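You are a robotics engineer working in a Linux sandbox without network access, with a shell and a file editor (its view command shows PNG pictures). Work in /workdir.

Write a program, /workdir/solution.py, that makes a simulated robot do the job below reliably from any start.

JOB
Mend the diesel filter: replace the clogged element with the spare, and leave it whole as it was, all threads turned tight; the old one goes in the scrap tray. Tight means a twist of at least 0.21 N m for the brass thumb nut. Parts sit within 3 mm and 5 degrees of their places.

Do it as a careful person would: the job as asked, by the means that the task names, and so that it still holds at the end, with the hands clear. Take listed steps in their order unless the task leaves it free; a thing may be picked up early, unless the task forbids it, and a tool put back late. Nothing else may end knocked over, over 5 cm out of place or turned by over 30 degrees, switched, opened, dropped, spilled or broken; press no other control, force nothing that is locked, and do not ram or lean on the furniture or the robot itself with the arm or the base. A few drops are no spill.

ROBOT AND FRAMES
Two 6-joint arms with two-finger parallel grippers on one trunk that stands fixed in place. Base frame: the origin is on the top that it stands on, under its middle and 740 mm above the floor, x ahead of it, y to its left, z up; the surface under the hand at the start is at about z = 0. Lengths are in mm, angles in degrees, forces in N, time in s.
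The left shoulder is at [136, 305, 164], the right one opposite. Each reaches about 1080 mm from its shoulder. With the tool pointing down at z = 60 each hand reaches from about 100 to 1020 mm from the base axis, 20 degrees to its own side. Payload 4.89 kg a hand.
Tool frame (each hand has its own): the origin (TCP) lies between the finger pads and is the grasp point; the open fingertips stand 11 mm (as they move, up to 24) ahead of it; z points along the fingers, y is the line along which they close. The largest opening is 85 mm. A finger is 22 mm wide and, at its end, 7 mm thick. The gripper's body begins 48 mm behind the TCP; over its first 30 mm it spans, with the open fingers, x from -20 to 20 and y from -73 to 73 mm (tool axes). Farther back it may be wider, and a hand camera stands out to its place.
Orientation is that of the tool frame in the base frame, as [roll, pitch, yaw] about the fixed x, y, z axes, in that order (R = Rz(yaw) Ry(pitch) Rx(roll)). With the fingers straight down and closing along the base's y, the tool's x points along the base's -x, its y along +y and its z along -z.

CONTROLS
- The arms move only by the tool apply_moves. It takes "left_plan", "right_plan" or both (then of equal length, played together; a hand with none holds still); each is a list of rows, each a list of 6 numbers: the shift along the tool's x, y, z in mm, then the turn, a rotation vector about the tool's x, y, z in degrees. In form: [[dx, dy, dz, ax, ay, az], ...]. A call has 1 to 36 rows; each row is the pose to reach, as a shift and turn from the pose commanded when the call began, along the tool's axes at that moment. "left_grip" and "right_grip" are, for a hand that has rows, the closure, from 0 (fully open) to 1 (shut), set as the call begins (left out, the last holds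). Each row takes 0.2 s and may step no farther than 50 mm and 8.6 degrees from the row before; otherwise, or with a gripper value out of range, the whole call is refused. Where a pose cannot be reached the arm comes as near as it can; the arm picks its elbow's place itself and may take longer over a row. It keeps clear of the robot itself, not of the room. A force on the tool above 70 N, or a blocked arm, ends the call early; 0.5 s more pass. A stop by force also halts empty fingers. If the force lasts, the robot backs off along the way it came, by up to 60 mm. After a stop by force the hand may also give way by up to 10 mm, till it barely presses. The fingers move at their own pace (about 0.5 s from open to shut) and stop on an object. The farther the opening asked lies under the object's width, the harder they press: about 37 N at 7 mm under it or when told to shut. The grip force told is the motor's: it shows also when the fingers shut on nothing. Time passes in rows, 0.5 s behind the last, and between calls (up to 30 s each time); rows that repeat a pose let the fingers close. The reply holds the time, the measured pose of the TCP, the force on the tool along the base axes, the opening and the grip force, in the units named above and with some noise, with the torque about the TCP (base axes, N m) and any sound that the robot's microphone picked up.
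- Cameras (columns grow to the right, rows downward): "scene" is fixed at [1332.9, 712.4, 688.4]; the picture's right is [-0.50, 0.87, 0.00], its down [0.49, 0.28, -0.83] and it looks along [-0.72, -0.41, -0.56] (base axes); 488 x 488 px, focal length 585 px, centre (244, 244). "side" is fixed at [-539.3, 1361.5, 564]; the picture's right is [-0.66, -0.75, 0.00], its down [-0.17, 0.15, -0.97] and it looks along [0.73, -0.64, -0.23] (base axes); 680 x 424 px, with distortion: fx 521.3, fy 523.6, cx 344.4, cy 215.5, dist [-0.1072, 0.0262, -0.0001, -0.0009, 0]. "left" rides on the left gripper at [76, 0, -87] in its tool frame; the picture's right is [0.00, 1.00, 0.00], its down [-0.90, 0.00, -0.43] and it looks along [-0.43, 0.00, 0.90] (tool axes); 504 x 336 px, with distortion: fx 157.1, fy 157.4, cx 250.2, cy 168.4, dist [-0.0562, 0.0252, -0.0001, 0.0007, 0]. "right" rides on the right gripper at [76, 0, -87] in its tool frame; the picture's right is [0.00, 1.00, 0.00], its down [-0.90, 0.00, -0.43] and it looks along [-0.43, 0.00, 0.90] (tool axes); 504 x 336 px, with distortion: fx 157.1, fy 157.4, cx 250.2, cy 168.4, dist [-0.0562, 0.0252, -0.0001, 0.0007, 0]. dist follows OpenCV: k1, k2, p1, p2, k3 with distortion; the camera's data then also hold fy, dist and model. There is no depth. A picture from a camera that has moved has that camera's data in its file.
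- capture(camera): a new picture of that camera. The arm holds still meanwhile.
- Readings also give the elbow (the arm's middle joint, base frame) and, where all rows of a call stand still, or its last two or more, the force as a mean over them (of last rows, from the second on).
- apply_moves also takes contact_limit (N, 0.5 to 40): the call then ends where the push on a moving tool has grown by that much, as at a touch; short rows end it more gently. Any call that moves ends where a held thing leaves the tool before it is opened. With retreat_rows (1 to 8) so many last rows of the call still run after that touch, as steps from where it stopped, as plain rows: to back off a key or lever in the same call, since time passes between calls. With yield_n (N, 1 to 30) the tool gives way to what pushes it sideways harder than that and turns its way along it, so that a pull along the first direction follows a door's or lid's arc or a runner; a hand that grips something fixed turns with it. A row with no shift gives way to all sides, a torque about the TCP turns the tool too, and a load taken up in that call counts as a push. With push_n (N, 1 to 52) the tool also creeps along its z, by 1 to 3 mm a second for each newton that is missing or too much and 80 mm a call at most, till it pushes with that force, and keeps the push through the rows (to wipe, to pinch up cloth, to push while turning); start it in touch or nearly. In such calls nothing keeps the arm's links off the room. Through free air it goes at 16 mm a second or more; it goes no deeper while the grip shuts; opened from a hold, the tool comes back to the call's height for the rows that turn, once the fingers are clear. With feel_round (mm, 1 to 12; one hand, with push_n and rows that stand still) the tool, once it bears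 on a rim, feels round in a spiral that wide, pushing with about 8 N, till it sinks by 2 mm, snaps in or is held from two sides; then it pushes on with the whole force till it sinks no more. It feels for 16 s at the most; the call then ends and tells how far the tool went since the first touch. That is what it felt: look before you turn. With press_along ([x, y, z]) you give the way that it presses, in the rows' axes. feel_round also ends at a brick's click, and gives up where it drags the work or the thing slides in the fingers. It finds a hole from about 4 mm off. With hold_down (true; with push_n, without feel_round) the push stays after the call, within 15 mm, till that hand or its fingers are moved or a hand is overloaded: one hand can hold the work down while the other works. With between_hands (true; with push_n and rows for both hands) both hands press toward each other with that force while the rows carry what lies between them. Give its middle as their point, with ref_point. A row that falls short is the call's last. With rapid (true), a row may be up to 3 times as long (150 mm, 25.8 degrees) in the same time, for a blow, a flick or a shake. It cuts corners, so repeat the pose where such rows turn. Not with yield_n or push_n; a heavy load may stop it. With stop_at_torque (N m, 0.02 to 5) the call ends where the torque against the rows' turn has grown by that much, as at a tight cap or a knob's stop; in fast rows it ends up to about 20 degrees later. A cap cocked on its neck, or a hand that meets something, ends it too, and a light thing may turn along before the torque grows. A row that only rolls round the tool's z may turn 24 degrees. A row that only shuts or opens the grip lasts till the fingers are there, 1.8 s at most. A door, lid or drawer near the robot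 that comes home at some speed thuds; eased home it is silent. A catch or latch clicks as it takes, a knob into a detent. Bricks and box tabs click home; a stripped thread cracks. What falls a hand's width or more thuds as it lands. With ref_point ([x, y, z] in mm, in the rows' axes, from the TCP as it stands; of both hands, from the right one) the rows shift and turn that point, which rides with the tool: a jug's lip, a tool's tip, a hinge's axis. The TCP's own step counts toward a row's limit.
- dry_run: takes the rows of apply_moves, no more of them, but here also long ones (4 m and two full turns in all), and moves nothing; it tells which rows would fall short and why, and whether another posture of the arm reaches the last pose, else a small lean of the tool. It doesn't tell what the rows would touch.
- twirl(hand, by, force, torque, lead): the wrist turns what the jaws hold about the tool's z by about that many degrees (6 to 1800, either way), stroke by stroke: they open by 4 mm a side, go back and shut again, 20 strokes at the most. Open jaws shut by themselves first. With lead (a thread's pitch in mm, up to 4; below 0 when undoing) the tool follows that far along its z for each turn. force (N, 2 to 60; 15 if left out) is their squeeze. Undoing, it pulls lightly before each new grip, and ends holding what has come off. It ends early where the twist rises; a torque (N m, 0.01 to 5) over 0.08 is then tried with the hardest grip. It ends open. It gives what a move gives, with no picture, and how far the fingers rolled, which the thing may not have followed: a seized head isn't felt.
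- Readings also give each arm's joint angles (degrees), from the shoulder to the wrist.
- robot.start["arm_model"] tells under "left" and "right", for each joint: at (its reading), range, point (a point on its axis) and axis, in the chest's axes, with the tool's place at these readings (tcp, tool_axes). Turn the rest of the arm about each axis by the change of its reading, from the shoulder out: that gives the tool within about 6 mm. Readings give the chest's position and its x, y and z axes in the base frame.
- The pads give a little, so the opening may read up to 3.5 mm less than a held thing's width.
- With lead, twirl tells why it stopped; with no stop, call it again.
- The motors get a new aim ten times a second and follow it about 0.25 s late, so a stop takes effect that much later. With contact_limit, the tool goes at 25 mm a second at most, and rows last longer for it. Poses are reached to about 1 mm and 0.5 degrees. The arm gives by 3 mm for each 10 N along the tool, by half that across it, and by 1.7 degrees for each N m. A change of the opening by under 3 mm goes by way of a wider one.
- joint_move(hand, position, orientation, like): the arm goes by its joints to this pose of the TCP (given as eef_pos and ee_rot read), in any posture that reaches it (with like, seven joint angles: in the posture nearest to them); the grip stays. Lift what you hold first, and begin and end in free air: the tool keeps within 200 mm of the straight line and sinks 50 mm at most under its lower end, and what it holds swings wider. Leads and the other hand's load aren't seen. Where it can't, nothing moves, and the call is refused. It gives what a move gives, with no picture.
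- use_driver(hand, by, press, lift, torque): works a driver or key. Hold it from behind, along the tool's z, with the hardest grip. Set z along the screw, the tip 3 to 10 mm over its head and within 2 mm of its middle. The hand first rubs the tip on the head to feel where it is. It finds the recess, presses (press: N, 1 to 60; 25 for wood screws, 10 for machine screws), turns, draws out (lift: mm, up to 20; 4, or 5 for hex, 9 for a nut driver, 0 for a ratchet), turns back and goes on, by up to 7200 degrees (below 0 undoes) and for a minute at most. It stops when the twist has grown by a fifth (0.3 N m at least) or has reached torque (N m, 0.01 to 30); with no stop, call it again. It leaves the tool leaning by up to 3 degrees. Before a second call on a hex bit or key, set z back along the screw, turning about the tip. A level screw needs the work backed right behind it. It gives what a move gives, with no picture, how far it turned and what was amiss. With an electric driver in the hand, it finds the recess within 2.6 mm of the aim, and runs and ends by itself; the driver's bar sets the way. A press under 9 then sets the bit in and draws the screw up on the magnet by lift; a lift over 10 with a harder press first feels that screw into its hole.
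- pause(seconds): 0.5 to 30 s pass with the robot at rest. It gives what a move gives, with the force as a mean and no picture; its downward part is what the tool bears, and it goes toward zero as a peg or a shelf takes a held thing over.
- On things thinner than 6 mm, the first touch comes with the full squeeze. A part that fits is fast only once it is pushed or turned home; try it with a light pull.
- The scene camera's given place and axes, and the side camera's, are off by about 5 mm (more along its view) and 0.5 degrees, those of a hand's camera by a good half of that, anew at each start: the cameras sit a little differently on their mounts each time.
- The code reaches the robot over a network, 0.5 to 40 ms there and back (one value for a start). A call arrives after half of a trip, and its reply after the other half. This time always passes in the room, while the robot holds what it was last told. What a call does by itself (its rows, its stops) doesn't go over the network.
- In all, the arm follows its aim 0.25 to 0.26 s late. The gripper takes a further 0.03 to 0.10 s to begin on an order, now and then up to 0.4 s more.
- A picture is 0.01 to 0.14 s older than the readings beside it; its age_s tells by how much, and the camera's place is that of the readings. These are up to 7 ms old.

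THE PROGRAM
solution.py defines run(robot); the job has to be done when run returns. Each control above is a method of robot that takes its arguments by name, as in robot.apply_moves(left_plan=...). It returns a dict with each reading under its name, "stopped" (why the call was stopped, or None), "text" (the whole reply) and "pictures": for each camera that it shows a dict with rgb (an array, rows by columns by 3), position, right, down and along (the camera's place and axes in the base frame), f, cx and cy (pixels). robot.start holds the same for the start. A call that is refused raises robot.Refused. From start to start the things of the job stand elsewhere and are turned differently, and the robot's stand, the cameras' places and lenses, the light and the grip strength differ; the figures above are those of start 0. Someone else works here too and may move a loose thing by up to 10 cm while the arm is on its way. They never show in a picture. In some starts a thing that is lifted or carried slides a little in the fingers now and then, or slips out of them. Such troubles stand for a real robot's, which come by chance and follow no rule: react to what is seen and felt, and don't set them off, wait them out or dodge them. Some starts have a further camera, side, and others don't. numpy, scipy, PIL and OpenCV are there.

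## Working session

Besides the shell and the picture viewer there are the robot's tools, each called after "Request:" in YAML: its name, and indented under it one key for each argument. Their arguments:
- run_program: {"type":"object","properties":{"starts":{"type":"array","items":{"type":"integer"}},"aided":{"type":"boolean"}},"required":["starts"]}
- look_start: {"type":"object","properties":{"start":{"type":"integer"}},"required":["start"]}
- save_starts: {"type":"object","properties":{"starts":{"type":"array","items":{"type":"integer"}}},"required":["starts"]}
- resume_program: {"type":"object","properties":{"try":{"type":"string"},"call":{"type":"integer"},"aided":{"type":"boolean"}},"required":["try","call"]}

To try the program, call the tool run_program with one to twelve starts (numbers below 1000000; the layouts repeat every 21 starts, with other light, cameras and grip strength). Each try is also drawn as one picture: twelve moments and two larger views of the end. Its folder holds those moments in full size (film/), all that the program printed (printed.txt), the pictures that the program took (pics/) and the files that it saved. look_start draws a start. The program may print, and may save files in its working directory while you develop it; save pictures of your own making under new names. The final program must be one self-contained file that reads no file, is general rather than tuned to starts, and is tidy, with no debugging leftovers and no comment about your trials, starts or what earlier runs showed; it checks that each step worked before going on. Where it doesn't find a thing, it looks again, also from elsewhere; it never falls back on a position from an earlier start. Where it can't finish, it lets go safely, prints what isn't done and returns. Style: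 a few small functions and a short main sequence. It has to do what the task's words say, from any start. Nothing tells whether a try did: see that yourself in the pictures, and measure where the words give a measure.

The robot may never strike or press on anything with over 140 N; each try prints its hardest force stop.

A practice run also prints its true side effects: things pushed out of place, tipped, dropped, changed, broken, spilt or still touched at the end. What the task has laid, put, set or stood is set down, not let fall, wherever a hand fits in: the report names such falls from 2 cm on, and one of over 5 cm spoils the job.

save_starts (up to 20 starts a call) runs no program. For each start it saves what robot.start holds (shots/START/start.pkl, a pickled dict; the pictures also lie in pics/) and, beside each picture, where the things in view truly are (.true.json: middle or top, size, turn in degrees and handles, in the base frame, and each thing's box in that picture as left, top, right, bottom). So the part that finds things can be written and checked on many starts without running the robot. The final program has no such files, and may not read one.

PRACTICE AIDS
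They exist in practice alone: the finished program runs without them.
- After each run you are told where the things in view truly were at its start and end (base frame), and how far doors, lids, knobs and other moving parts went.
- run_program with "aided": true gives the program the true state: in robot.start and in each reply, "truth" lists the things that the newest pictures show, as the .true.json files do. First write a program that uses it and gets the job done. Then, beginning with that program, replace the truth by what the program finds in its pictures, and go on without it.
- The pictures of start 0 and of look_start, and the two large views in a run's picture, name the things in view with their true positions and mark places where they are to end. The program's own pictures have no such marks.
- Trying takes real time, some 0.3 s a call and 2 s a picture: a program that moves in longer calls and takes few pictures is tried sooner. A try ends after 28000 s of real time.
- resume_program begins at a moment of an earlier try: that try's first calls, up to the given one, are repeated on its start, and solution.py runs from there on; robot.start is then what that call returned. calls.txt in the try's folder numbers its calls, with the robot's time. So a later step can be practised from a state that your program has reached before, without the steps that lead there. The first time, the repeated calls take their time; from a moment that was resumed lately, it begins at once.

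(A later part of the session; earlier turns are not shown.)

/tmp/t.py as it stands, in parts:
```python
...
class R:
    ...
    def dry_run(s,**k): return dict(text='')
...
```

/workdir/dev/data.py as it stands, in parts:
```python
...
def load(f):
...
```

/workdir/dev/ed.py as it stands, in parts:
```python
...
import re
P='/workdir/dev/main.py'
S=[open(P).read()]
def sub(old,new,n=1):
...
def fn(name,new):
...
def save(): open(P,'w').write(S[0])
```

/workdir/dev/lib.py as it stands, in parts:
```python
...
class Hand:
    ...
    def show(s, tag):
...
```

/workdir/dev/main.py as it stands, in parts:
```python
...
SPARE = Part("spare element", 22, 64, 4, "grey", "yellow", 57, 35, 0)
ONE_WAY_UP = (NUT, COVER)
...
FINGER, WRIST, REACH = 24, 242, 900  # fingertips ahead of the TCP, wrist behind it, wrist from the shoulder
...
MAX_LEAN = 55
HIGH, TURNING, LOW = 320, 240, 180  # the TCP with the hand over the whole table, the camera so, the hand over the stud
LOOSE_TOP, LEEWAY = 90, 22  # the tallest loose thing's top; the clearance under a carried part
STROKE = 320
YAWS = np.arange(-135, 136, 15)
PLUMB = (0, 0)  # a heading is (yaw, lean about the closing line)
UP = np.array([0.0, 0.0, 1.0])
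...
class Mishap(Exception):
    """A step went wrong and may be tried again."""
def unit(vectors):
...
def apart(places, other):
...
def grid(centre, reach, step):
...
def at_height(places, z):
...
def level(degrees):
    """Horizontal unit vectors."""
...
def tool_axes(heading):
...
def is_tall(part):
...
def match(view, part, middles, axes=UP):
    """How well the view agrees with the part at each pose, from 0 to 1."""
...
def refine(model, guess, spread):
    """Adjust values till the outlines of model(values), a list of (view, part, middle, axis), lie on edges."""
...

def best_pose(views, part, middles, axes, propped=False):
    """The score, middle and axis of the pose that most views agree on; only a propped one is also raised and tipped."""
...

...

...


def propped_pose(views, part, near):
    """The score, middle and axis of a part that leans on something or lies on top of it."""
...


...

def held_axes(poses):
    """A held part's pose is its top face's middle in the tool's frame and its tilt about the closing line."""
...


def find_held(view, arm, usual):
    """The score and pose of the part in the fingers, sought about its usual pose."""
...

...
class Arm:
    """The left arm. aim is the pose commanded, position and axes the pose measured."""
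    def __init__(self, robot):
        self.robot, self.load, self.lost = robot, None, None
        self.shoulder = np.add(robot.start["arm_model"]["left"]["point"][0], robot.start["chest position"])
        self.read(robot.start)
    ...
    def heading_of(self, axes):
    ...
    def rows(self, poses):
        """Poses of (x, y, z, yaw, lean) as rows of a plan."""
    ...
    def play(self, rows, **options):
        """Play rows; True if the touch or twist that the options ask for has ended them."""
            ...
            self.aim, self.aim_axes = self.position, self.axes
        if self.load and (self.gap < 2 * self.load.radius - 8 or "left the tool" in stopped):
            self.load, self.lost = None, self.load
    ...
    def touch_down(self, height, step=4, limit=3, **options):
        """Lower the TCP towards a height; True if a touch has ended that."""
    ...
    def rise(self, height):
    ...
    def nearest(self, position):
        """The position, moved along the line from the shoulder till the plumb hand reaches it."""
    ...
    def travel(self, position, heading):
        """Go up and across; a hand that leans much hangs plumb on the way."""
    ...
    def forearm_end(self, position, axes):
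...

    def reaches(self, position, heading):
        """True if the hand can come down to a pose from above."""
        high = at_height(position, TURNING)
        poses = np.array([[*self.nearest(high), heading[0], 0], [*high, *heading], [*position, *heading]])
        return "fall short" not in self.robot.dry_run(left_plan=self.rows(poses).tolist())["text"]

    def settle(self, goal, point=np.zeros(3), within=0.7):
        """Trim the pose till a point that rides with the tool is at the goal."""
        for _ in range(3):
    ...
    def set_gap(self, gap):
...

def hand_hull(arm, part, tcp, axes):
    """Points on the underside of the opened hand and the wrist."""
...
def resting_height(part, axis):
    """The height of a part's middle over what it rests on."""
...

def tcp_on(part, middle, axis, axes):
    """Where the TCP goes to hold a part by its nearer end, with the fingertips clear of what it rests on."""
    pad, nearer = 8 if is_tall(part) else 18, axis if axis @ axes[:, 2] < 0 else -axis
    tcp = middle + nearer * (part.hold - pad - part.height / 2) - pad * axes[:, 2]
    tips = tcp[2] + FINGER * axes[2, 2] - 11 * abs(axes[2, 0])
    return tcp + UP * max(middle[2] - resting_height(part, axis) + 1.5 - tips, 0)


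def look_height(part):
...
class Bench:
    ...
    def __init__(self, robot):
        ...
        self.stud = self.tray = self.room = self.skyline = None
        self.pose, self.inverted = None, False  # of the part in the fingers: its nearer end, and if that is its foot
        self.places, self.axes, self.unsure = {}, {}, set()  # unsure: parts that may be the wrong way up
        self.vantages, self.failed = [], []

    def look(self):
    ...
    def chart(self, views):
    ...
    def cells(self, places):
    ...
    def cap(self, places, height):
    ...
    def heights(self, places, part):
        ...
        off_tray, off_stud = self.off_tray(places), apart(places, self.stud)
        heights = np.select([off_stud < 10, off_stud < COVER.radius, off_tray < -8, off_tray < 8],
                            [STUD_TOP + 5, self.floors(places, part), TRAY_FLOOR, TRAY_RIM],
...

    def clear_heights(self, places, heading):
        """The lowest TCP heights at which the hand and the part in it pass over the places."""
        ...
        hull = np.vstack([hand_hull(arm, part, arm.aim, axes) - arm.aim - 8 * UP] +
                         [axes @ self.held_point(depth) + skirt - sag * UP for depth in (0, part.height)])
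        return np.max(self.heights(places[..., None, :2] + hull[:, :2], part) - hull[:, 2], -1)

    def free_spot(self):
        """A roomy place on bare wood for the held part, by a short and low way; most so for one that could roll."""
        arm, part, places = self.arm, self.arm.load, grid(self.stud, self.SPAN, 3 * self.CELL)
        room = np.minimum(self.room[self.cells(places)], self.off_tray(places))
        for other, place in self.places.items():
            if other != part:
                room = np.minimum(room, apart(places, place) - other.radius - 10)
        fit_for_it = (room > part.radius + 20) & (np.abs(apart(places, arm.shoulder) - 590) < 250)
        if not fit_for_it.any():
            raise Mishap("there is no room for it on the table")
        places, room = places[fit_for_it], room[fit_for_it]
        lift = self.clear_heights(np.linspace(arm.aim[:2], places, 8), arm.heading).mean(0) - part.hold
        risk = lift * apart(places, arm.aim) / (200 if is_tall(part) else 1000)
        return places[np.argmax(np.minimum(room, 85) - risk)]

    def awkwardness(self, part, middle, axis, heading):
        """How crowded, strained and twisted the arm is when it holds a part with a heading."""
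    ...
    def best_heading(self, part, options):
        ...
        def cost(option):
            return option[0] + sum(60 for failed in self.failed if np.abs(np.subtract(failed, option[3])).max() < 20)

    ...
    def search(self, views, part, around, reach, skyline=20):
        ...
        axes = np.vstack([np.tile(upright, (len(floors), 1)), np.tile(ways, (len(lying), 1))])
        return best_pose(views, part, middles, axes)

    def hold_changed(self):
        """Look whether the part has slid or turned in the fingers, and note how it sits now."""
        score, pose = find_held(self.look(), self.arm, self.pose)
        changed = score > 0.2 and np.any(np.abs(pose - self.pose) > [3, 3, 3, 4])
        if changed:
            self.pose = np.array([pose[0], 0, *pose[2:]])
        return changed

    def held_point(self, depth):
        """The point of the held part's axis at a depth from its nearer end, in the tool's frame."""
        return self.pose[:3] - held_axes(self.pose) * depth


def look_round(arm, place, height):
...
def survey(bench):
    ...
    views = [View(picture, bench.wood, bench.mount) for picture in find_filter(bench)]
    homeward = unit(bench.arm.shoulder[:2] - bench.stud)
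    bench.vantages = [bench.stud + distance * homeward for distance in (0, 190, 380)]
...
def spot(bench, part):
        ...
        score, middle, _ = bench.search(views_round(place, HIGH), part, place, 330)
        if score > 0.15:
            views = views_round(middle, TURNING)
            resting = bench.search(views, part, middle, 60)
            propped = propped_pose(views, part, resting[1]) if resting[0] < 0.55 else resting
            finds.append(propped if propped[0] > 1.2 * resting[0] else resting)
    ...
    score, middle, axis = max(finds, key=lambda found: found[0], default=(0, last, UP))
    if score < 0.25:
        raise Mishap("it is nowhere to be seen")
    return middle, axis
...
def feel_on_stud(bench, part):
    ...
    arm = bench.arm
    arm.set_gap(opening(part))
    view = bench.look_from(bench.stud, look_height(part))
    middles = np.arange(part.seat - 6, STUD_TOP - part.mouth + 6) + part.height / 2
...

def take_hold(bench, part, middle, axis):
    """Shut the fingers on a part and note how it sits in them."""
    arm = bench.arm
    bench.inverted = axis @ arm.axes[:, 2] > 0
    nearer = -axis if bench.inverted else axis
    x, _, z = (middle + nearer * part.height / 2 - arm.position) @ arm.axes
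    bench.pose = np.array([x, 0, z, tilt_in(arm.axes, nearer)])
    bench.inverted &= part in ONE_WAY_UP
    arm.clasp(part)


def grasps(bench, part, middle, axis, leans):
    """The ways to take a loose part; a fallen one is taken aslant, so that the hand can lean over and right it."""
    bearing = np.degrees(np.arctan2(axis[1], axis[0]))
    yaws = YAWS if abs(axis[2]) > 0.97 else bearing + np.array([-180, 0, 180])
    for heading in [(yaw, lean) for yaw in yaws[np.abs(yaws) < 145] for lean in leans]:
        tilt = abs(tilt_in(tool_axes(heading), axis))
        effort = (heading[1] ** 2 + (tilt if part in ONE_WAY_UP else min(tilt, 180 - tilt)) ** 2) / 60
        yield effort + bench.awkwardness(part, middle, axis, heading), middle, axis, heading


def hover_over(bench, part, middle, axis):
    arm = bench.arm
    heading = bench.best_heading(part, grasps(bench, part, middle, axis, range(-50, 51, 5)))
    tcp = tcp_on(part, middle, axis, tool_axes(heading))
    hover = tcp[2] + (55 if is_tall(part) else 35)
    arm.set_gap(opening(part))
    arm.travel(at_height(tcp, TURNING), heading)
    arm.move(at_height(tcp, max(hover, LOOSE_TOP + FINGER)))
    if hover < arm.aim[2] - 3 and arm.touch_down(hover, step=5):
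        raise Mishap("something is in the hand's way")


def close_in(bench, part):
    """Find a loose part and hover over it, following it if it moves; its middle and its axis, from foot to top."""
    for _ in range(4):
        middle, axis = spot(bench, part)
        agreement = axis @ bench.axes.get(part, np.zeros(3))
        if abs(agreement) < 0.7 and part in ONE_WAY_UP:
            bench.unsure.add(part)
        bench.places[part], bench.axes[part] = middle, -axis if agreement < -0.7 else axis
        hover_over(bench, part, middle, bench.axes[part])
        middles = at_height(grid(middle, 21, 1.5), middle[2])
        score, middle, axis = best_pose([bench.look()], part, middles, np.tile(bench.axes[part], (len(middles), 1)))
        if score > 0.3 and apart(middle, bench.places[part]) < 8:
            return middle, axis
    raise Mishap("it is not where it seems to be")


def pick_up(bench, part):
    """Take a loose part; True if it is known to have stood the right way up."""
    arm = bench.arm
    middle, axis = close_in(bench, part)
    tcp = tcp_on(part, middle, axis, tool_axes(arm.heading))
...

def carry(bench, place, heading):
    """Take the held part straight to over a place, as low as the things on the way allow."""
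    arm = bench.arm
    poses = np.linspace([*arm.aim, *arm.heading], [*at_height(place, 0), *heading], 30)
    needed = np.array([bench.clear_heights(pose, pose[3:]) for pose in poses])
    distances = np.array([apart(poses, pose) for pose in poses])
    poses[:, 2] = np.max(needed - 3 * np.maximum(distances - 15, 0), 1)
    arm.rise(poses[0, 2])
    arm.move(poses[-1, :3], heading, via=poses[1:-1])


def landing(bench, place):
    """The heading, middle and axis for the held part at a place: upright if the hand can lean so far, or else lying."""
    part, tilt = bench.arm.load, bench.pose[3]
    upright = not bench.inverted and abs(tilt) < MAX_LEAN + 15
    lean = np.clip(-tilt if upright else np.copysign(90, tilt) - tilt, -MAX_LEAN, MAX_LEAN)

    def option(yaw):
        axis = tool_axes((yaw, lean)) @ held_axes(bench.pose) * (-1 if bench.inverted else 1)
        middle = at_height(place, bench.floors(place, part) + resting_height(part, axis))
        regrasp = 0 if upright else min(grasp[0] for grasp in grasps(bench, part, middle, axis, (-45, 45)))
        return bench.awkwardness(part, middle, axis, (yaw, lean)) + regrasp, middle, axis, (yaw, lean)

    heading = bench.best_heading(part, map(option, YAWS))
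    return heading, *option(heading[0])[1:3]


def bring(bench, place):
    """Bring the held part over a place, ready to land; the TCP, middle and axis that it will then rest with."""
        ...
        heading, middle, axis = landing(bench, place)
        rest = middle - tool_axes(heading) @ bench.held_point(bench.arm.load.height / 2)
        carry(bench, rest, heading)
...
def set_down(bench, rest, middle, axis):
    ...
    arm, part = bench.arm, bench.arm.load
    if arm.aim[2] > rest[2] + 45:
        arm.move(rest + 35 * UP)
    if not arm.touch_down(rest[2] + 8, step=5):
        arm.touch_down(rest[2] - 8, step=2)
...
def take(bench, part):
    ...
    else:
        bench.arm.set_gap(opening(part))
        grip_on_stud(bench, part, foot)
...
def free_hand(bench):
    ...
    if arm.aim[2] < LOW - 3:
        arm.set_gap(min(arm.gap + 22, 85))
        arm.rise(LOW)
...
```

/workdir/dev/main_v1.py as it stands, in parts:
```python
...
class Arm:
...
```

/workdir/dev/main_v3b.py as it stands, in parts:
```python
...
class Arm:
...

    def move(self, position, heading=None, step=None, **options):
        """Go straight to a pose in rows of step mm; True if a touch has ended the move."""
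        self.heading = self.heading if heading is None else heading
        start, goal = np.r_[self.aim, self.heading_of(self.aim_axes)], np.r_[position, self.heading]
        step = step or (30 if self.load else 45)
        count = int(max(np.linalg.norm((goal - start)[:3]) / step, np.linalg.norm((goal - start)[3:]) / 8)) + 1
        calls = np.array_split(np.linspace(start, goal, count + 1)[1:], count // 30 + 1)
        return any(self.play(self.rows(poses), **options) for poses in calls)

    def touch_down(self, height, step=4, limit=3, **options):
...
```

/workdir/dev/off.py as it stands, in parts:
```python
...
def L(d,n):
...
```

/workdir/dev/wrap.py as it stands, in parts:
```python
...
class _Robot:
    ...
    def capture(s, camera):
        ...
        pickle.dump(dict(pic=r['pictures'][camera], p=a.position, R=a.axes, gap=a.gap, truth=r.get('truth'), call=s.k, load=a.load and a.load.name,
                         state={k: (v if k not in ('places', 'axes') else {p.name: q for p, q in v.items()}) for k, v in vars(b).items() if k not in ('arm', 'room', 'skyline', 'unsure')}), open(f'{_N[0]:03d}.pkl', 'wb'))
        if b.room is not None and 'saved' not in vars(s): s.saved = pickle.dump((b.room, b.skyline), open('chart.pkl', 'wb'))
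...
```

View /workdir/runs/020_start45/film.png

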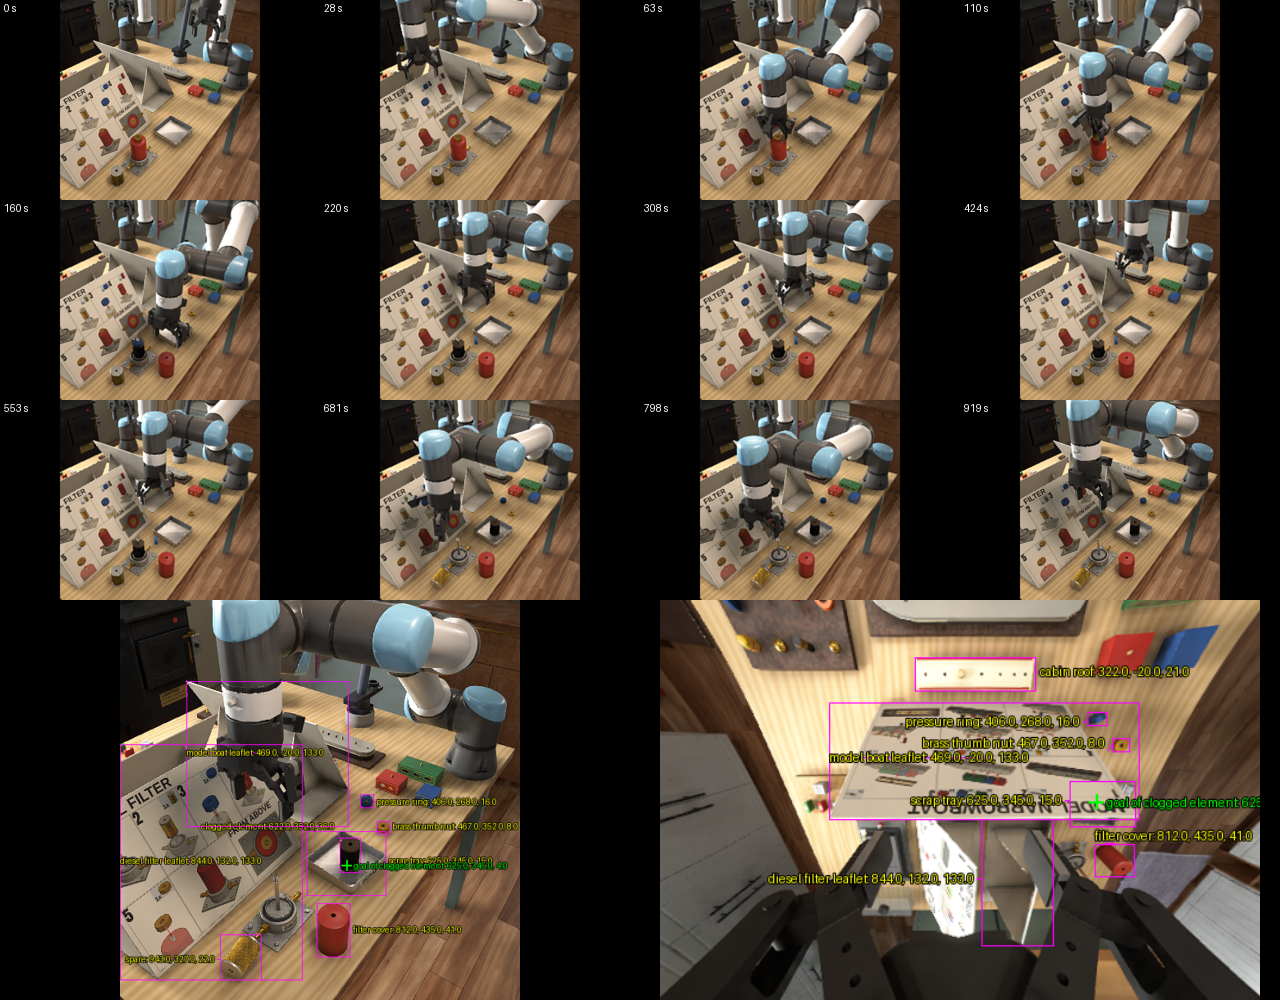

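```bash
cd /workdir; cp dev/main.py dev/main_v4.py; cat > /tmp/p.py <<'E'
import sys; sys.path.insert(0,'/workdir/dev')
from ed import *
sub('''STROKE = 320
''','''STROKE, MAX_YAW = 320, 172
''')
fn('tilt_in','''
def extent(part, axis, across):
    """What the fingers span when they close on a part along a direction: its length or its diameter."""
    return part.height - min(part.mouth, 0) if abs(axis @ across) > 0.7 else 2 * part.radius
''')
fn('opening','''
def opening(width):
    return min(width + 22, 85)
''')
fn('best_pose','''
def agreement(views, part, middles, axes):
    return np.sort([match(view, part, middles, axes) for view in views], 0)[-3:].mean(0) if views else 0


def best_pose(views, part, middles, axes, earlier=(), propped=False):
    """The score, middle and axis of the pose that most views agree on and that the earlier views do not show."""
    def scores(middles, axes):
        return agreement(views, part, middles, axes) - agreement(earlier, part, middles, axes)

    def placed(change):
        return middles[best] + change[:3], Rotation.from_rotvec(change[3:], degrees=True).apply(axes[best])

    best = np.argmax(scores(middles, axes) * (0.9 + 0.1 * np.abs(axes[:, 2])))
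    spread = [5, 5, 5, 10, 10, 10] if propped else [5, 5, 1e-3, 1e-3, 1e-3, 10]
    middle, axis = placed(refine(lambda change: [(view, part, *placed(change)) for view in views], np.zeros(6), spread))
    return scores(middle[None], axis)[0], middle, axis
''')
fn('propped_pose','''
def propped_pose(views, part, near, earlier):
    """The score, middle and axis of a part that leans on something or lies on top of it."""
    step = part.radius / 5
    middles = np.vstack([at_height(grid(near, 3 * step, step), near[2] + step * rise) for rise in range(-2, 8)])
    axes = np.vstack([tool_axes((yaw, lean))[:, 2] for lean in range(90, 181, 15) for yaw in range(0, 360, 15)])
    return best_pose(views, part, np.repeat(middles, len(axes), 0), np.tile(axes, (len(middles), 1)), earlier, True)
''')
fn('held_axes','''
def slid(hold, changes):
    """A held part's middle and axis in the tool's frame, after a shift and a turn about the closing line."""
    turns = Rotation.from_rotvec(changes[..., 3:] * [0, 1, 0], degrees=True)
    return changes[..., :3] + turns.apply(hold[0]), turns.apply(hold[1])
''')
fn('find_held','''
def find_slide(view, arm, hold):
    """The score of the shift and turn by which the part has most likely slid in the fingers, and these."""
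    def placed(changes):
        middles, axes = slid(hold, changes)
        return arm.position + middles @ arm.axes.T, axes @ arm.axes.T

    part = arm.load
    turns = np.arange(-36, 37, 3) if is_tall(part) else 0
    changes = np.stack(np.meshgrid(np.arange(-12, 13), 0, np.arange(-12, 31, 1.5), turns), -1).reshape(-1, 4)
    plausible = np.exp(-np.sum((changes / [25, 1, 100, 70]) ** 2, 1))
    best = changes[np.argmax(match(view, part, *placed(changes)) * plausible)]
    best = refine(lambda change: [(view, part, *placed(change))], best, [4, 1, 4, 5 if is_tall(part) else 0.1])
    return match(view, part, *placed(best[None]))[0], best
''')
sub('''        self.robot, self.load, self.lost = robot, None, None
''','''        self.robot, self.load, self.lost, self.width = robot, None, None, 0
''')
sub('self.gap < 2 * self.load.radius - 8','self.gap < self.width - 8')
fn('move','''
    def move(self, position, heading=None, step=None, **options):
        """Go straight to a pose in rows of step mm; True if a touch has ended the move."""
        self.heading = self.heading if heading is None else heading
        start, end = np.r_[self.aim, self.heading_of(self.aim_axes)], np.r_[position, self.heading]
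        shift, turn = (np.linalg.norm(change) for change in np.split(end - start, [3]))
        poses = np.linspace(start, end, int(max(shift / (step or (35 if self.load else 45)), turn / 8)) + 2)[1:]
        return any(self.play(self.rows(call), **options) for call in np.array_split(poses, len(poses) // 30 + 1))
''')
fn('reaches','''
    def reaches(self, position, heading):
        """True if the hand can come down to a pose from above."""
        high = at_height(position, TURNING)
        plumb = [[*self.nearest(high), yaw, 0] for yaw in ((self.heading[0] + heading[0]) / 2, heading[0])]
        poses = np.array(plumb + [[*high, *heading], [*position, *heading]])
        return "fall short" not in self.robot.dry_run(left_plan=self.rows(poses).tolist())["text"]
''')
fn('clasp','''
    def clasp(self, part, width):
        self.set_gap(max(width - 13, 0))
        if abs(self.gap - width) > 5:
            raise Mishap("the fingers have missed it")
        self.load, self.width = part, width
''')
fn('hand_hull','''
def hand_hull(arm, width, tcp, axes):
    """Points on the underside of the wrist and of the hand, opened round a width."""
    finger = opening(width) / 2
    tips = [[x, side * y, 22] for x in (-11, 0, 11) for y in (width / 2 + 4, finger + 8) for side in (-1, 1)]
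    balls = np.array([[0, finger + 10, -15, 13], [0, -finger - 10, -15, 13], [0, 60, -50, 18], [0, -60, -50, 18],
                      [55, 0, -110, 20], [82, 0, -105, 20], [0, 0, -100, 42], [0, 0, -135, 42], [0, 0, -170, 42],
                      [0, 0, -WRIST, 70]])
    centres = [*(tcp + balls[:, :3] @ axes.T), arm.forearm_end(tcp, axes)]
    skin = unit(np.vstack([-UP, level(np.arange(0, 360, 45)) - 1.4 * UP, level(np.arange(0, 360, 22.5)) - 0.4 * UP]))
    return np.vstack([tcp + tips @ axes.T] + [at + size * skin for at, size in zip(centres, [*balls[:, 3], 70])])
''')
fn('tcp_on','''
def tcp_on(part, middle, axis, axes):
    """Where the TCP goes to hold a part by its nearer end or by both, with the fingertips clear of what it rests on."""
    pad, nearer = 8 if is_tall(part) else 18, axis if axis @ axes[:, 2] < 0 else -axis
    tcp = middle + nearer * (part.hold - pad - part.height / 2) * (abs(axis @ axes[:, 1]) < 0.7) - pad * axes[:, 2]
    tips = tcp[2] + FINGER * axes[2, 2] - 11 * abs(axes[2, 0])
    return tcp + UP * max(middle[2] - resting_height(part, axis) + 1.5 - tips, 0)
''')
sub('''        self.pose, self.inverted = None, False  # of the part in the fingers: its nearer end, and if that is its foot
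''','''        self.hold = None  # the middle and the axis of the part in the fingers, in the tool's frame
''')
sub('''        self.vantages, self.failed = [], []
''','''        self.vantages, self.earlier, self.failed = [], [], []  # earlier: views of the filter while it was whole
''')
sub('[off_stud < 10, off_stud','[off_stud < 13, off_stud')
fn('clear_heights','''
    def clear_height(self, place, heading):
        """The lowest TCP height at which the hand and the part in it pass over a place."""
        arm, part, axes = self.arm, self.arm.load, tool_axes(heading)
        sag = LEEWAY + part.radius * np.linalg.norm((axes @ self.hold[1])[:2])
        skirt = np.vstack([radius * level(np.arange(0, 360, 30)) for radius in (part.radius / 2, part.radius + 6)])
        hull = np.vstack([hand_hull(arm, arm.width, arm.aim, axes) - arm.aim - 8 * UP] +
                         [axes @ self.held_point(depth) + skirt - sag * UP for depth in (0, part.height)])
        return np.max(self.heights(place[:2] + hull[:, :2], part) - hull[:, 2])
''')
fn('free_spot','''
    def free_spot(self):
        """A roomy place on bare wood for the held part; one that could topple is not taken far."""
        arm, part, places = self.arm, self.arm.load, grid(self.stud, self.SPAN, 3 * self.CELL)
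        room = np.minimum(self.room[self.cells(places)], self.off_tray(places))
        for other, place in self.places.items():
            if other != part:
                room = np.minimum(room, apart(places, place) - other.radius - 10)
        fit_for_it = (room > part.radius + 20) & (np.abs(apart(places, arm.shoulder) - 590) < 250)
        if not fit_for_it.any():
            raise Mishap("there is no room for it on the table")
        worth = np.minimum(room, 85) - apart(places, arm.aim) * (0.4 if is_tall(part) else 0.05)
        return places[fit_for_it][np.argmax(worth[fit_for_it])]
''')
fn('awkwardness','''
    def intrusion(self, part, middle, axis, axes):
        """How deep each point of the hand's hull would be in other things when it takes a part."""
        hull = hand_hull(self.arm, extent(part, axis, axes[:, 1]), tcp_on(part, middle, axis, axes), axes)
        return self.heights(hull, part) - hull[:, 2]

    def awkwardness(self, part, middle, axis, heading):
        """How crowded, strained and twisted the arm is when it holds a part with a heading."""
        axes = tool_axes(heading)
        tcp, depths = tcp_on(part, middle, axis, axes), self.intrusion(part, middle, axis, axes).clip(0, 20)
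        strain = max(self.arm.strain(position, axes) for position in (tcp, at_height(tcp, TURNING)))
        return 10 * depths.max() + depths.sum() / 2 + 10 * strain + 0.1 * abs(heading[0])
''')
sub('sum(60 for failed','sum(99 for failed')
sub('''        return best_pose(views, part, middles, axes)
''','''        return best_pose(views, part, middles, axes, self.earlier * (part is not SPARE))
''')
fn('hold_changed','''
    def hold_changed(self):
        """Look whether the part has slid or turned in the fingers, and note how it sits now."""
        score, change = find_slide(self.look(), self.arm, self.hold)
        changed = score > 0.2 and np.any(np.abs(change) > [3, 3, 3, 4])
        if changed:
            self.hold = slid(self.hold, change * [1, 0, 1, 1])
        return changed
''')
fn('held_point','''
    def held_point(self, depth):
        """The point of the held part's axis at a depth under its top, in the tool's frame."""
        return self.hold[0] + self.hold[1] * (self.arm.load.height / 2 - depth)
''')
sub('''    homeward = unit(''','''    bench.earlier, homeward = views, unit(''')
sub('propped_pose(views, part, resting[1]) if','propped_pose(views, part, resting[1], bench.earlier) if')
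sub('        if score > 0.15:\n','        if score > 0.07:\n')
sub('''    arm.set_gap(opening(part))
    view = ''','''    arm.set_gap(opening(2 * part.radius))
    view = ''')
fn('take_hold','''
def take_hold(bench, part, middle, axis):
    """Shut the fingers on a part and note how it sits in them once the pads have squared it up."""
    arm = bench.arm
    own = axis @ arm.axes
    own = unit(own * ([0, 1, 0] if abs(own[1]) > 0.7 else [1, 0, 1]))
    bench.hold = (middle - arm.position) @ arm.axes * [1, 0, 1], own if own[2] < 0 or part in ONE_WAY_UP else -own
    arm.clasp(part, extent(part, axis, arm.axes[:, 1]))
''')
fn('grasps','''
def grasps(bench, part, middle, axis, leans):
    """The ways to take a loose part: a fallen one aslant, so that the hand can right it, or else by its two ends."""
    bearing = np.degrees(np.arctan2(axis[1], axis[0]))
    yaws = YAWS if abs(axis[2]) > 0.97 else (bearing + np.arange(0, 360, 90 if abs(axis[2]) < 0.3 else 180)) % 360 - 180
    for heading in [(yaw, lean) for yaw in np.clip(yaws, -MAX_YAW, MAX_YAW) for lean in leans]:
        axes = tool_axes(heading)
        cosine = -axis @ axes[:, 2]
        tilt = np.degrees(np.arccos(0.9999 * (cosine if part in ONE_WAY_UP else abs(cosine))))
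        effort = (heading[1] ** 2 + tilt ** 2) / 60 + extent(part, axis, axes[:, 1])
        yield effort + bench.awkwardness(part, middle, axis, heading), middle, axis, heading
''')
fn('hover_over','''
def hover_over(bench, part, middle, axis):
    """Bring the open hand over a loose part; by touch from where anything could be in its way."""
    arm = bench.arm
    heading = bench.best_heading(part, grasps(bench, part, middle, axis, range(-50, 51, 5)))
    axes = tool_axes(heading)
    tcp = tcp_on(part, middle, axis, axes)
    hover = tcp[2] + (55 if is_tall(part) else 35)
    clear = max(tcp[2] + bench.intrusion(part, middle, axis, axes).max() + 20, LOOSE_TOP + FINGER, hover)
    arm.set_gap(opening(extent(part, axis, axes[:, 1])))
    arm.travel(at_height(tcp, max(clear, TURNING)), heading)
    arm.move(at_height(tcp, clear))
    if hover < clear - 3 and arm.touch_down(hover, step=5):
        raise Mishap("something is in the hand's way")
''')
fn('close_in','''
def close_in(bench, part):
    """Find a loose part and hover over it, following it if it moves; its middle and its axis, from foot to top."""
    for attempt in range(4):
        middle, axis = spot(bench, part)
        unmoved = attempt and apart(middle, bench.places[part]) < 4
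        alignment = axis @ bench.axes.get(part, np.zeros(3))
        if abs(alignment) < 0.7 and part in ONE_WAY_UP:
            bench.unsure.add(part)
        axis = -axis if alignment < -0.7 else axis
        bench.places[part], bench.axes[part] = middle, axis
        hover_over(bench, part, middle, axis)
        middles = at_height(grid(middle, 21, 1.5), middle[2])
        score, *closely = best_pose([bench.look()], part, middles, np.tile(axis, (len(middles), 1)))
        if score > 0.3 and apart(closely[0], middle) < 8:
            return closely
        if unmoved:
            return middle, axis
    raise Mishap("it is not where it seems to be")
''')
fn('carry','''
def carry(bench, place, heading):
    """Take the held part level to over a place, no higher than the things on the way ask."""
    arm = bench.arm
    poses = np.linspace(np.r_[arm.aim[:2], arm.heading], np.r_[place[:2], heading], 30)
    height = max(bench.clear_height(pose[:2], pose[2:]) for pose in poses)
    arm.rise(height)
    arm.move(at_height(place, max(height, arm.aim[2])), heading)
''')
fn('landing','''
def landing(bench, place):
    """The heading, middle and axis for the held part at a place: upright if the hand can lean so far, or else lying."""
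    part, (x, y, z) = bench.arm.load, bench.hold[1]
    tilt = np.degrees(np.arctan2(x, -z)) if abs(y) < 0.7 else 90
    upright = abs(tilt) < MAX_LEAN + 15
    lean = np.clip(-tilt if upright else np.copysign(90, tilt) - tilt, -MAX_LEAN, MAX_LEAN)

    def option(yaw):
        axis = tool_axes((yaw, lean)) @ bench.hold[1]
        middle = at_height(place, bench.floors(place, part) + resting_height(part, axis))
        regrasp = 0 if upright else min(grasp[0] for grasp in grasps(bench, part, middle, axis, (-45, 45)))
        return bench.awkwardness(part, middle, axis, (yaw, lean)) + regrasp, middle, axis, (yaw, lean)

    heading = bench.best_heading(part, map(option, YAWS))
    return heading, *option(heading[0])[1:3]
''')
sub('bench.held_point(bench.arm.load.height / 2)','bench.hold[0]')
sub('''    if arm.aim[2] > rest[2] + 45:
        arm.move(rest + 35 * UP)
''','''    if arm.aim[2] > rest[2] + LOOSE_TOP + 10:
        arm.move(rest + LOOSE_TOP * UP)
''')
sub('''    arm.set_gap(opening(part))
    arm.rise(max''','''    arm.set_gap(opening(arm.width))
    arm.rise(max''')
sub('bench.arm.set_gap(opening(part))','bench.arm.set_gap(opening(2 * part.radius))')
sub('arm.set_gap(min(arm.gap + 22, 85))','arm.set_gap(opening(arm.gap))')
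save()
E
python /tmp/p.py && grep -n "opening(\|tilt_in\|held_axes\|\.pose\|inverted\|clear_heights" dev/main.py; awk 'length>120' dev/main.py; python -m pyflakes dev/main.py 2>&1 | head; wc -l dev/main.py
```

```text
84:def opening(width):
480:    finger = opening(width) / 2
534:            return ndimage.binary_opening(witnesses.reshape(2 * self.SPAN // self.CELL + 1, -1) > 1, iterations=2)
735:    arm.set_gap(opening(2 * part.radius))
775:    arm.set_gap(opening(extent(part, axis, axes[:, 1])))
865:    arm.set_gap(opening(arm.width))
923:        bench.arm.set_gap(opening(2 * part.radius))
1038:        arm.set_gap(opening(arm.gap))
python3.13: No module named pyflakes
1070 dev/main.py
```

```bash
cd /workdir; sed -i "s/'find_held'/'find_slide'/; s/('arm', 'room', 'skyline', 'unsure')/('arm', 'room', 'skyline', 'unsure', 'earlier')/" dev/wrap.py; nproc; cat > /tmp/ev.py <<'E'
import sys,re,glob,os; os.environ['OMP_NUM_THREADS']='1'; sys.path.insert(0,'/workdir/dev')
from off import *
from multiprocessing import Pool
P={'thumb':(M.NUT,'brass thumb nut'),'cover':(M.COVER,'filter cover'),'pressure':(M.RING,'pressure ring'),'clogged':(M.CLOGGED,'clogged element'),'spare':(M.SPARE,'spare')}
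def job(d):
    out=[]; b=bench_of(d); b.earlier=b.views[:6]; seen={}
    cells=M.grid(b.stud,b.SPAN,b.CELL); b.cap(cells[b.off_tray(cells)<15],0); b.cap(cells[M.apart(cells,b.stud)<70],35)
    for l in open(f'/workdir/runs/{d}/log.txt'):
        m=re.match(r' *(\d+) t(\d+) search (\w+) -> \((\S+) \[(\S+) (\S+) (\S+)\].*TRUE \[(.*?)\] tilt (\S+)',l)
        if not m or int(m[1])<16: continue
        n=int(m[1]); part=P[m[3]][0]; T=np.array(eval(m[8])); tilt=float(m[9])
        if tilt in (0,180) and float(m[4])>0.42: continue
        x=L(d,n); three=all(np.linalg.norm(L(d,n-k)['p']-x['p'])<6 for k in (1,2)) and np.abs(L(d,n-1)['R']-x['R']).max()>.5
        key=(m[3],tuple(np.round(T/10)),three,round(x['p'][2]/40),tuple(np.round(x['p'][:2]/40)))
        if key in seen: continue
        seen[key]=1
        st=x['state']; b.tray=st['tray']; b.places={q:st['places'][q.name] for q,_ in P.values() if q.name in st['places']}; b.axes={}
        vs=[V(b,d,k) for k in range(n-2*three,n+1)]; reach=(330 if x['p'][2]>280 else 60) if three else 130
        around=x['p'] if reach!=60 else np.array([float(m[5]),float(m[6]),0])
        t=time.time(); s,mid,ax=b.search(vs,part,around,reach); t=time.time()-t
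        per=' '.join(f'{M.match(v,part,mid[None],ax)[0]:.2f}' for v in vs)
        eo=np.hypot(float(m[5])-T[0],float(m[6])-T[1]); en=M.apart(mid,T)
        out.append(f"{d} {n:3d} {m[3]:8s} r{reach:3d} tilt{tilt:4.0f} old {m[4]} {'ok ' if eo<8 else 'BAD'} new {s:.2f} {'ok ' if en<8 else 'BAD'} [{mid[0]:.0f} {mid[1]:.0f}] dist {M.apart(x['p'],T):.0f} ({per}) {t:.1f}s")
    return out
if __name__=='__main__':
    ds=sorted(os.path.basename(f) for r in sys.argv[1:] for f in glob.glob(f'/workdir/runs/{r}*'))
    with Pool(4) as p:
        for o in p.imap(job,ds):
            for l in o: print(l,flush=True)
E
timeout 560 python /tmp/ev.py 020 > /tmp/ev020.txt; cut -c10- /tmp/ev020.txt
```

```text
2
45  23 pressure r330 tilt  90 old 0.30 ok  new 0.30 ok  [719 317] dist 19 (0.29 0.34 0.26) 3.5s
45  26 pressure r 60 tilt  90 old 0.38 ok  new 0.38 ok  [718 317] dist 1 (0.40 0.34 0.40) 3.1s
45  29 pressure r330 tilt  90 old 0.32 ok  new 0.32 ok  [719 317] dist 112 (0.30 0.36 0.30) 5.3s
45  35 pressure r330 tilt  90 old 0.37 ok  new 0.37 ok  [718 317] dist 82 (0.38 0.26 0.47) 5.4s
45  41 pressure r330 tilt  90 old 0.33 ok  new 0.32 ok  [717 316] dist 270 (0.32 0.26 0.37) 5.2s
45  46 pressure r130 tilt  90 old 0.37 ok  new 0.39 ok  [719 318] dist 2 (0.39) 4.1s
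45 150 pressure r130 tilt  90 old 0.34 ok  new 0.34 ok  [718 317] dist 1 (0.34) 3.1s
45 178 pressure r130 tilt  90 old 0.38 ok  new 0.37 ok  [406 267] dist 6 (0.37) 3.0s
45 187 spare    r330 tilt  90 old 0.47 ok  new 0.47 ok  [943 326] dist 81 (0.35 0.56 0.51) 1.2s
45 190 spare    r 60 tilt  90 old 0.53 ok  new 0.52 ok  [943 325] dist 45 (0.63 0.36 0.58) 0.6s
45 192 spare    r130 tilt  90 old 0.32 ok  new 0.19 BAD [944 337] dist 41 (0.19) 0.2s
46  17 thumb    r330 tilt  90 old 0.08 BAD new 0.08 BAD [666 318] dist 425 (0.00 0.00 0.24) 6.5s
46  20 thumb    r330 tilt  90 old 0.15 BAD new 0.03 BAD [682 321] dist 505 (0.00 0.09 0.00) 3.9s
46  23 thumb    r330 tilt  90 old 0.11 BAD new 0.13 BAD [695 344] dist 316 (0.00 0.00 0.38) 2.3s
46  26 thumb    r330 tilt  90 old 0.26 ok  new 0.25 ok  [326 356] dist 128 (0.19 0.34 0.23) 3.7s
46  29 thumb    r 60 tilt  90 old 0.27 ok  new 0.28 ok  [326 356] dist 0 (0.28 0.28 0.27) 3.0s
46  31 thumb    r130 tilt  90 old 0.48 ok  new 0.48 ok  [328 355] dist 4 (0.48) 2.1s
46  38 thumb    r330 tilt  90 old 0.24 ok  new 0.23 ok  [328 355] dist 3 (0.29 0.19 0.23) 2.3s
46  99 thumb    r130 tilt  90 old 0.44 ok  new 0.44 ok  [328 355] dist 2 (0.44) 1.6s
47  33 pressure r330 tilt  90 old 0.06 BAD new 0.10 ok  [914 472] dist 200 (0.00 0.28 0.02) 4.9s
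47  36 pressure r330 tilt  90 old 0.11 ok  new 0.11 ok  [914 471] dist 175 (0.07 0.00 0.26) 3.2s
47  42 pressure r330 tilt  90 old 0.07 BAD new 0.05 BAD [301 419] dist 471 (0.09 0.12 0.03) 6.1s
48  17 thumb    r330 tilt  90 old 0.24 BAD new -0.02 BAD [789 324] dist 1216 (0.19 0.05 0.08) 5.8s
48  20 thumb    r 60 tilt  90 old 0.26 BAD new 0.01 BAD [781 320] dist 1209 (0.18 0.43 0.15) 3.4s
48  23 thumb    r330 tilt  90 old 0.19 BAD new 0.01 BAD [769 312] dist 1249 (0.06 0.06 0.03) 6.2s
48  29 thumb    r330 tilt  90 old 0.19 BAD new 0.06 BAD [701 394] dist 1121 (0.00 0.17 0.00) 4.9s
48  32 thumb    r 60 tilt  90 old 0.23 BAD new 0.03 BAD [791 313] dist 1217 (0.02 0.15 0.10) 4.5s
48  35 thumb    r330 tilt  90 old 0.09 BAD new 0.01 BAD [217 364] dist 1013 (0.01 0.00 0.02) 5.2s
48  36 thumb    r130 tilt  90 old 0.47 BAD new 0.27 BAD [909 424] dist 1212 (0.32) 3.0s
48  37 thumb    r130 tilt  90 old 0.33 BAD new 0.25 BAD [910 424] dist 1210 (0.30) 3.5s
48  40 thumb    r330 tilt  90 old 0.25 BAD new 0.02 BAD [788 324] dist 1211 (0.25 0.12 0.10) 3.7s
48  81 thumb    r130 tilt  90 old 0.23 BAD new 0.26 BAD [908 423] dist 1209 (0.32) 2.3s
49  71 thumb    r330 tilt  18 old 0.53 ok  new 0.54 ok  [763 242] dist 84 (0.49 0.49 0.63) 4.8s
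49  74 thumb    r 60 tilt  18 old 0.41 ok  new 0.41 ok  [762 241] dist 1 (0.56 0.48 0.20) 3.9s
49  77 thumb    r330 tilt  18 old 0.41 ok  new 0.40 ok  [763 241] dist 105 (0.56 0.06 0.59) 5.5s
49  83 thumb    r330 tilt  18 old 0.44 ok  new 0.44 ok  [763 242] dist 159 (0.55 0.21 0.56) 5.5s
49  89 thumb    r330 tilt  18 old 0.19 ok  new 0.19 ok  [761 238] dist 333 (0.57 0.00 0.00) 5.3s
50  42 spare    r330 tilt  90 old 0.40 ok  new 0.40 ok  [1006 328] dist 176 (0.34 0.52 0.34) 1.8s
50  45 spare    r 60 tilt  90 old 0.44 ok  new 0.44 ok  [1005 328] dist 106 (0.38 0.33 0.59) 1.2s
51  23 pressure r330 tilt  18 old 0.58 ok  new 0.58 ok  [765 281] dist 50 (0.56 0.54 0.63) 5.2s
51  26 pressure r 60 tilt  18 old 0.59 ok  new 0.58 ok  [765 280] dist 1 (0.54 0.61 0.60) 3.7s
51  28 pressure r130 tilt  18 old 0.62 ok  new 0.62 ok  [766 281] dist 2 (0.62) 3.1s
51  37 pressure r130 tilt  18 old 0.59 ok  new 0.59 ok  [766 281] dist 2 (0.59) 3.0s
52  17 thumb    r330 tilt  90 old 0.25 ok  new 0.26 ok  [707 332] dist 36 (0.32 0.17 0.30) 5.0s
52  20 thumb    r 60 tilt  90 old 0.30 ok  new 0.30 ok  [708 332] dist 1 (0.21 0.38 0.31) 3.7s
52  23 thumb    r330 tilt  90 old 0.29 ok  new 0.30 ok  [708 332] dist 123 (0.39 0.24 0.26) 3.0s
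52  29 thumb    r330 tilt  90 old 0.27 ok  new 0.26 ok  [706 331] dist 67 (0.18 0.35 0.24) 2.3s
52  35 thumb    r330 tilt  90 old 0.39 ok  new 0.39 ok  [708 331] dist 257 (0.40 0.22 0.54) 3.7s
52  48 thumb    r130 tilt   0 old 0.42 ok  new 0.42 ok  [464 315] dist 2 (0.42) 1.9s
52  58 clogged  r330 tilt   0 old 0.35 ok  new 0.29 ok  [638 352] dist 26 (0.43 0.52 0.09) 2.2s
53  63 cover    r330 tilt  90 old 0.06 BAD new -0.00 BAD [609 153] dist 979 (0.00 0.01 0.00) 4.6s
53  66 cover    r330 tilt  90 old 0.03 BAD new 0.01 BAD [650 22] dist 1075 (0.00 0.03 0.00) 4.8s
53  69 cover    r330 tilt  90 old 0.13 BAD new 0.05 BAD [732 15] dist 1063 (0.00 0.15 0.00) 3.8s
53  72 cover    r330 tilt  90 old 0.15 BAD new 0.06 BAD [316 291] dist 1085 (0.14 0.10 0.21) 3.6s
53  75 cover    r 60 tilt  90 old 0.11 BAD new 0.04 BAD [292 318] dist 1207 (0.13 0.08 0.08) 1.4s
57  20 cover    r330 tilt  90 old 0.71 ok  new 0.71 ok  [552 267] dist 48 (0.74 0.66 0.72) 4.7s
57  23 cover    r 60 tilt  90 old 0.65 ok  new 0.65 ok  [552 267] dist 1 (0.70 0.59 0.68) 2.7s
57  27 cover    r330 tilt  90 old 0.66 ok  new 0.66 ok  [521 264] dist 40 (0.73 0.61 0.64) 2.2s
57  30 cover    r 60 tilt  90 old 0.67 ok  new 0.67 ok  [522 264] dist 1 (0.66 0.63 0.71) 3.1s
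57  40 clogged  r330 tilt   0 old 0.19 BAD new 0.29 ok  [699 365] dist 16 (0.20 0.50 0.19) 2.9s
57  43 clogged  r 60 tilt   0 old 0.12 BAD new 0.06 BAD [882 570] dist 217 (0.09 0.20 0.06) 1.3s
57  46 clogged  r330 tilt   0 old 0.41 ok  new 0.40 ok  [699 365] dist 138 (0.47 0.21 0.54) 2.2s
57  49 clogged  r 60 tilt   0 old 0.42 ok  new 0.41 ok  [699 365] dist 0 (0.23 0.45 0.57) 1.6s
57  52 clogged  r330 tilt   0 old 0.18 BAD new 0.29 ok  [699 365] dist 61 (0.24 0.44 0.19) 2.2s
57  55 clogged  r 60 tilt   0 old 0.13 BAD new 0.08 BAD [886 569] dist 180 (0.12 0.20 0.09) 1.4s
57 101 thumb    r330 tilt  90 old 0.10 BAD new 0.09 BAD [735 317] dist 29 (0.19 0.06 0.03) 2.2s
57 104 thumb    r330 tilt  90 old 0.20 ok  new 0.21 ok  [731 350] dist 97 (0.27 0.17 0.22) 2.1s
57 107 thumb    r 60 tilt  90 old 0.15 BAD new 0.26 ok  [736 349] dist 2 (0.09 0.33 0.38) 1.5s
57 110 thumb    r330 tilt  90 old 0.22 BAD new 0.14 ok  [734 349] dist 96 (0.17 0.21 0.04) 2.3s
57 113 thumb    r 60 tilt  90 old 0.30 ok  new 0.28 ok  [734 349] dist 55 (0.31 0.14 0.39) 1.5s
57 116 thumb    r330 tilt  90 old 0.17 ok  new 0.16 ok  [735 349] dist 285 (0.41 0.03 0.07) 2.2s
57 121 thumb    r130 tilt  90 old 0.39 ok  new 0.38 ok  [736 349] dist 3 (0.39) 1.3s
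57 124 thumb    r330 tilt  90 old 0.15 BAD new 0.17 BAD [717 316] dist 3 (0.15 0.00 0.37) 2.2s
57 127 thumb    r 60 tilt  90 old 0.27 ok  new 0.26 ok  [735 349] dist 46 (0.45 0.11 0.22) 1.5s
57 147 thumb    r130 tilt  90 old 0.42 ok  new 0.42 ok  [736 349] dist 2 (0.42) 1.3s
57 202 thumb    r 60 tilt  90 old 0.28 ok  new 0.26 ok  [735 349] dist 68 (0.30 0.34 0.17) 1.5s
57 280 thumb    r130 tilt  90 old 0.27 BAD new 0.27 BAD [736 319] dist 51 (0.27) 1.3s
57 410 thumb    r 60 tilt  90 old 0.25 ok  new 0.24 ok  [735 349] dist 45 (0.29 0.32 0.13) 1.6s
```

```bash
cd /workdir; python - <<'E'
import sys; sys.path.insert(0,'/workdir/dev')
from ed import *
sub('''    if score < 0.25:
        raise Mishap("it is nowhere to be seen")''','''    if score < 0.2:
        raise Mishap("it is nowhere to be seen")''')
save()
E
cat > /tmp/g.py <<'E'
import sys; sys.path.insert(0,'/workdir/dev')
from off import *
def case(d,n,part,mid,axis):
    b=bench_of(d); b.room,b.skyline=pickle.load(open(f'/workdir/runs/{d}/chart.pkl','rb')); st=L(d,n)['state']; b.tray=st['tray']
    b.places={q:st['places'][q.name] for q in (M.NUT,M.COVER,M.RING,M.CLOGGED,M.SPARE) if q.name in st['places']}
    b.arm=M.Arm.__new__(M.Arm); b.arm.shoulder=np.array([60,420,164.]); mid=np.array(mid,float); axis=M.unit(np.array(axis,float))
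    t=time.time(); o=sorted(M.grasps(b,part,mid,axis,range(-50,51,5)),key=lambda g:g[0]); t=time.time()-t
    best={}
    for c,_,_,h in o: best.setdefault(round(h[0]),(c,h[1],b.intrusion(part,mid,axis,M.tool_axes(h)).max()))
    print(d,part.name,mid,axis.round(1),f'{t:.2f}s',' | '.join(f'yaw {y} lean {l} cost {c:.0f} in {i:.0f}' for y,(c,l,i) in list(best.items())[:4]))
case('020_start45',190,M.SPARE,[943,326,22],[1,.16,0])
case('020_start45',190,M.SPARE,[1010,326,22],[.1,1,0])
case('020_start45',190,M.SPARE,[1010,326,22],[1,1,0])
case('020_start45',190,M.SPARE,[947,318,32],[0,0,1])
case('020_start46',31,M.NUT,[328,355,15.7],[.2,1,0])
case('020_start57',121,M.NUT,[736,349,19.7],[-1,.1,0])
case('020_start45',26,M.RING,[718,317,17],[.3,1,0])
case('020_start47',36,M.RING,[914,472,17],[-.7,.7,0])
case('020_start51',28,M.RING,[765,281,6],[0,0,1])
case('020_start57',23,M.COVER,[552,267,29],[1,.2,0])
case('020_start57',23,M.COVER,[590,367,29],[.1,1,0])
case('020_start45',190,M.COVER,[812,435,40],[0,0,1])
case('020_start45',190,M.NUT,[467,352,9.8],[0,0,1])
E
python /tmp/g.py
```

```text
020_start45 spare element [943. 326.  22.] [1.  0.2 0. ] 0.04s yaw -171 lean -15 cost 159 in -6 | yaw -81 lean 25 cost 424 in 5 | yaw 99 lean -25 cost 426 in 5 | yaw 9 lean 5 cost 587 in 27
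020_start45 spare element [1010.  326.   22.] [0.1 1.  0. ] 0.04s yaw -6 lean 25 cost 210 in -5 | yaw 172 lean -25 cost 224 in -5 | yaw -96 lean -5 cost 1224 in -7 | yaw 84 lean -20 cost 1226 in -5
020_start45 spare element [1010.  326.   22.] [0.7 0.7 0. ] 0.04s yaw -45 lean 35 cost 224 in -4 | yaw 135 lean -35 cost 233 in -4 | yaw -135 lean -35 cost 528 in 151 | yaw 45 lean 30 cost 671 in 209
020_start45 spare element [947. 318.  32.] [0. 0. 1.] 0.17s yaw -30 lean 15 cost 55 in -33 | yaw 30 lean 15 cost 55 in -33 | yaw -45 lean 15 cost 56 in -33 | yaw -15 lean 10 cost 63 in -1
020_start46 thumb nut [328.  355.   15.7] [0.2 1.  0. ] 0.03s yaw -11 lean -35 cost 172 in -6 | yaw 169 lean 30 cost 182 in -7 | yaw 79 lean -40 cost 623 in 274 | yaw -101 lean 40 cost 636 in 274
020_start57 thumb nut [736.  349.   19.7] [-1.   0.1  0. ] 0.03s yaw 172 lean -20 cost 319 in 14 | yaw -6 lean 40 cost 346 in 20 | yaw 84 lean -10 cost 542 in 60 | yaw -96 lean 10 cost 543 in 60
020_start45 pressure ring [718. 317.  17.] [0.3 1.  0. ] 0.04s yaw -17 lean 0 cost 148 in -13 | yaw 163 lean 0 cost 163 in -13 | yaw 73 lean -25 cost 347 in 21 | yaw -107 lean 25 cost 350 in 21
020_start47 pressure ring [914. 472.  17.] [-0.7  0.7  0. ] 0.04s yaw 45 lean 10 cost 373 in 211 | yaw -135 lean -15 cost 404 in 212 | yaw -45 lean 45 cost 506 in 250 | yaw 135 lean -50 cost 566 in 247
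020_start51 pressure ring [765. 281.   6.] [0. 0. 1.] 0.17s yaw 45 lean -10 cost 150 in 10 | yaw -120 lean 0 cost 256 in 31 | yaw 60 lean -15 cost 262 in 31 | yaw -105 lean 0 cost 275 in 31
020_start57 cover [552. 267.  29.] [1.  0.2 0. ] 0.03s yaw 11 lean -15 cost 157 in -10 | yaw -169 lean 15 cost 172 in -10 | yaw -79 lean 0 cost 223 in -15 | yaw 101 lean 0 cost 225 in -15
020_start57 cover [590. 367.  29.] [0.1 1.  0. ] 0.03s yaw -6 lean -10 cost 217 in -11 | yaw 172 lean 15 cost 238 in -11 | yaw 84 lean -10 cost 310 in 13 | yaw -96 lean 5 cost 335 in 14
020_start45 cover [812. 435.  40.] [0. 0. 1.] 0.17s yaw 0 lean 0 cost 58 in -13 | yaw -15 lean 0 cost 60 in -48 | yaw -30 lean -5 cost 62 in -47 | yaw 30 lean 5 cost 62 in -47
020_start45 thumb nut [467.  352.    9.8] [0. 0. 1.] 0.17s yaw 0 lean 0 cost 31 in -5 | yaw -15 lean 0 cost 33 in -5 | yaw 15 lean 0 cost 33 in -5 | yaw -30 lean 0 cost 34 in -5
```

```bash
cd /workdir; python - <<'E'
import pickle,numpy as np,cv2,glob
T=[]
for d in ['020_start45','020_start46','020_start47','020_start48','020_start53','020_start57']:
    room,sky=pickle.load(open(f'runs/{d}/chart.pkl','rb'))
    im=cv2.applyColorMap(np.uint8(np.clip(sky,0,280)/280*255),cv2.COLORMAP_JET); im[sky<0]=0; im[sky==0]=(200,200,200)
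    im=im[::-1]; im=cv2.resize(im[60:230,:260],None,fx=2.5,fy=2.5,interpolation=cv2.INTER_NEAREST); cv2.putText(im,d,(5,15),0,.5,(255,255,255)); T.append(im)
cv2.imwrite('/tmp/c.png',np.vstack([np.hstack(T[i:i+2]) for i in (0,2,4)]))
E
```

```text
(no output)
```

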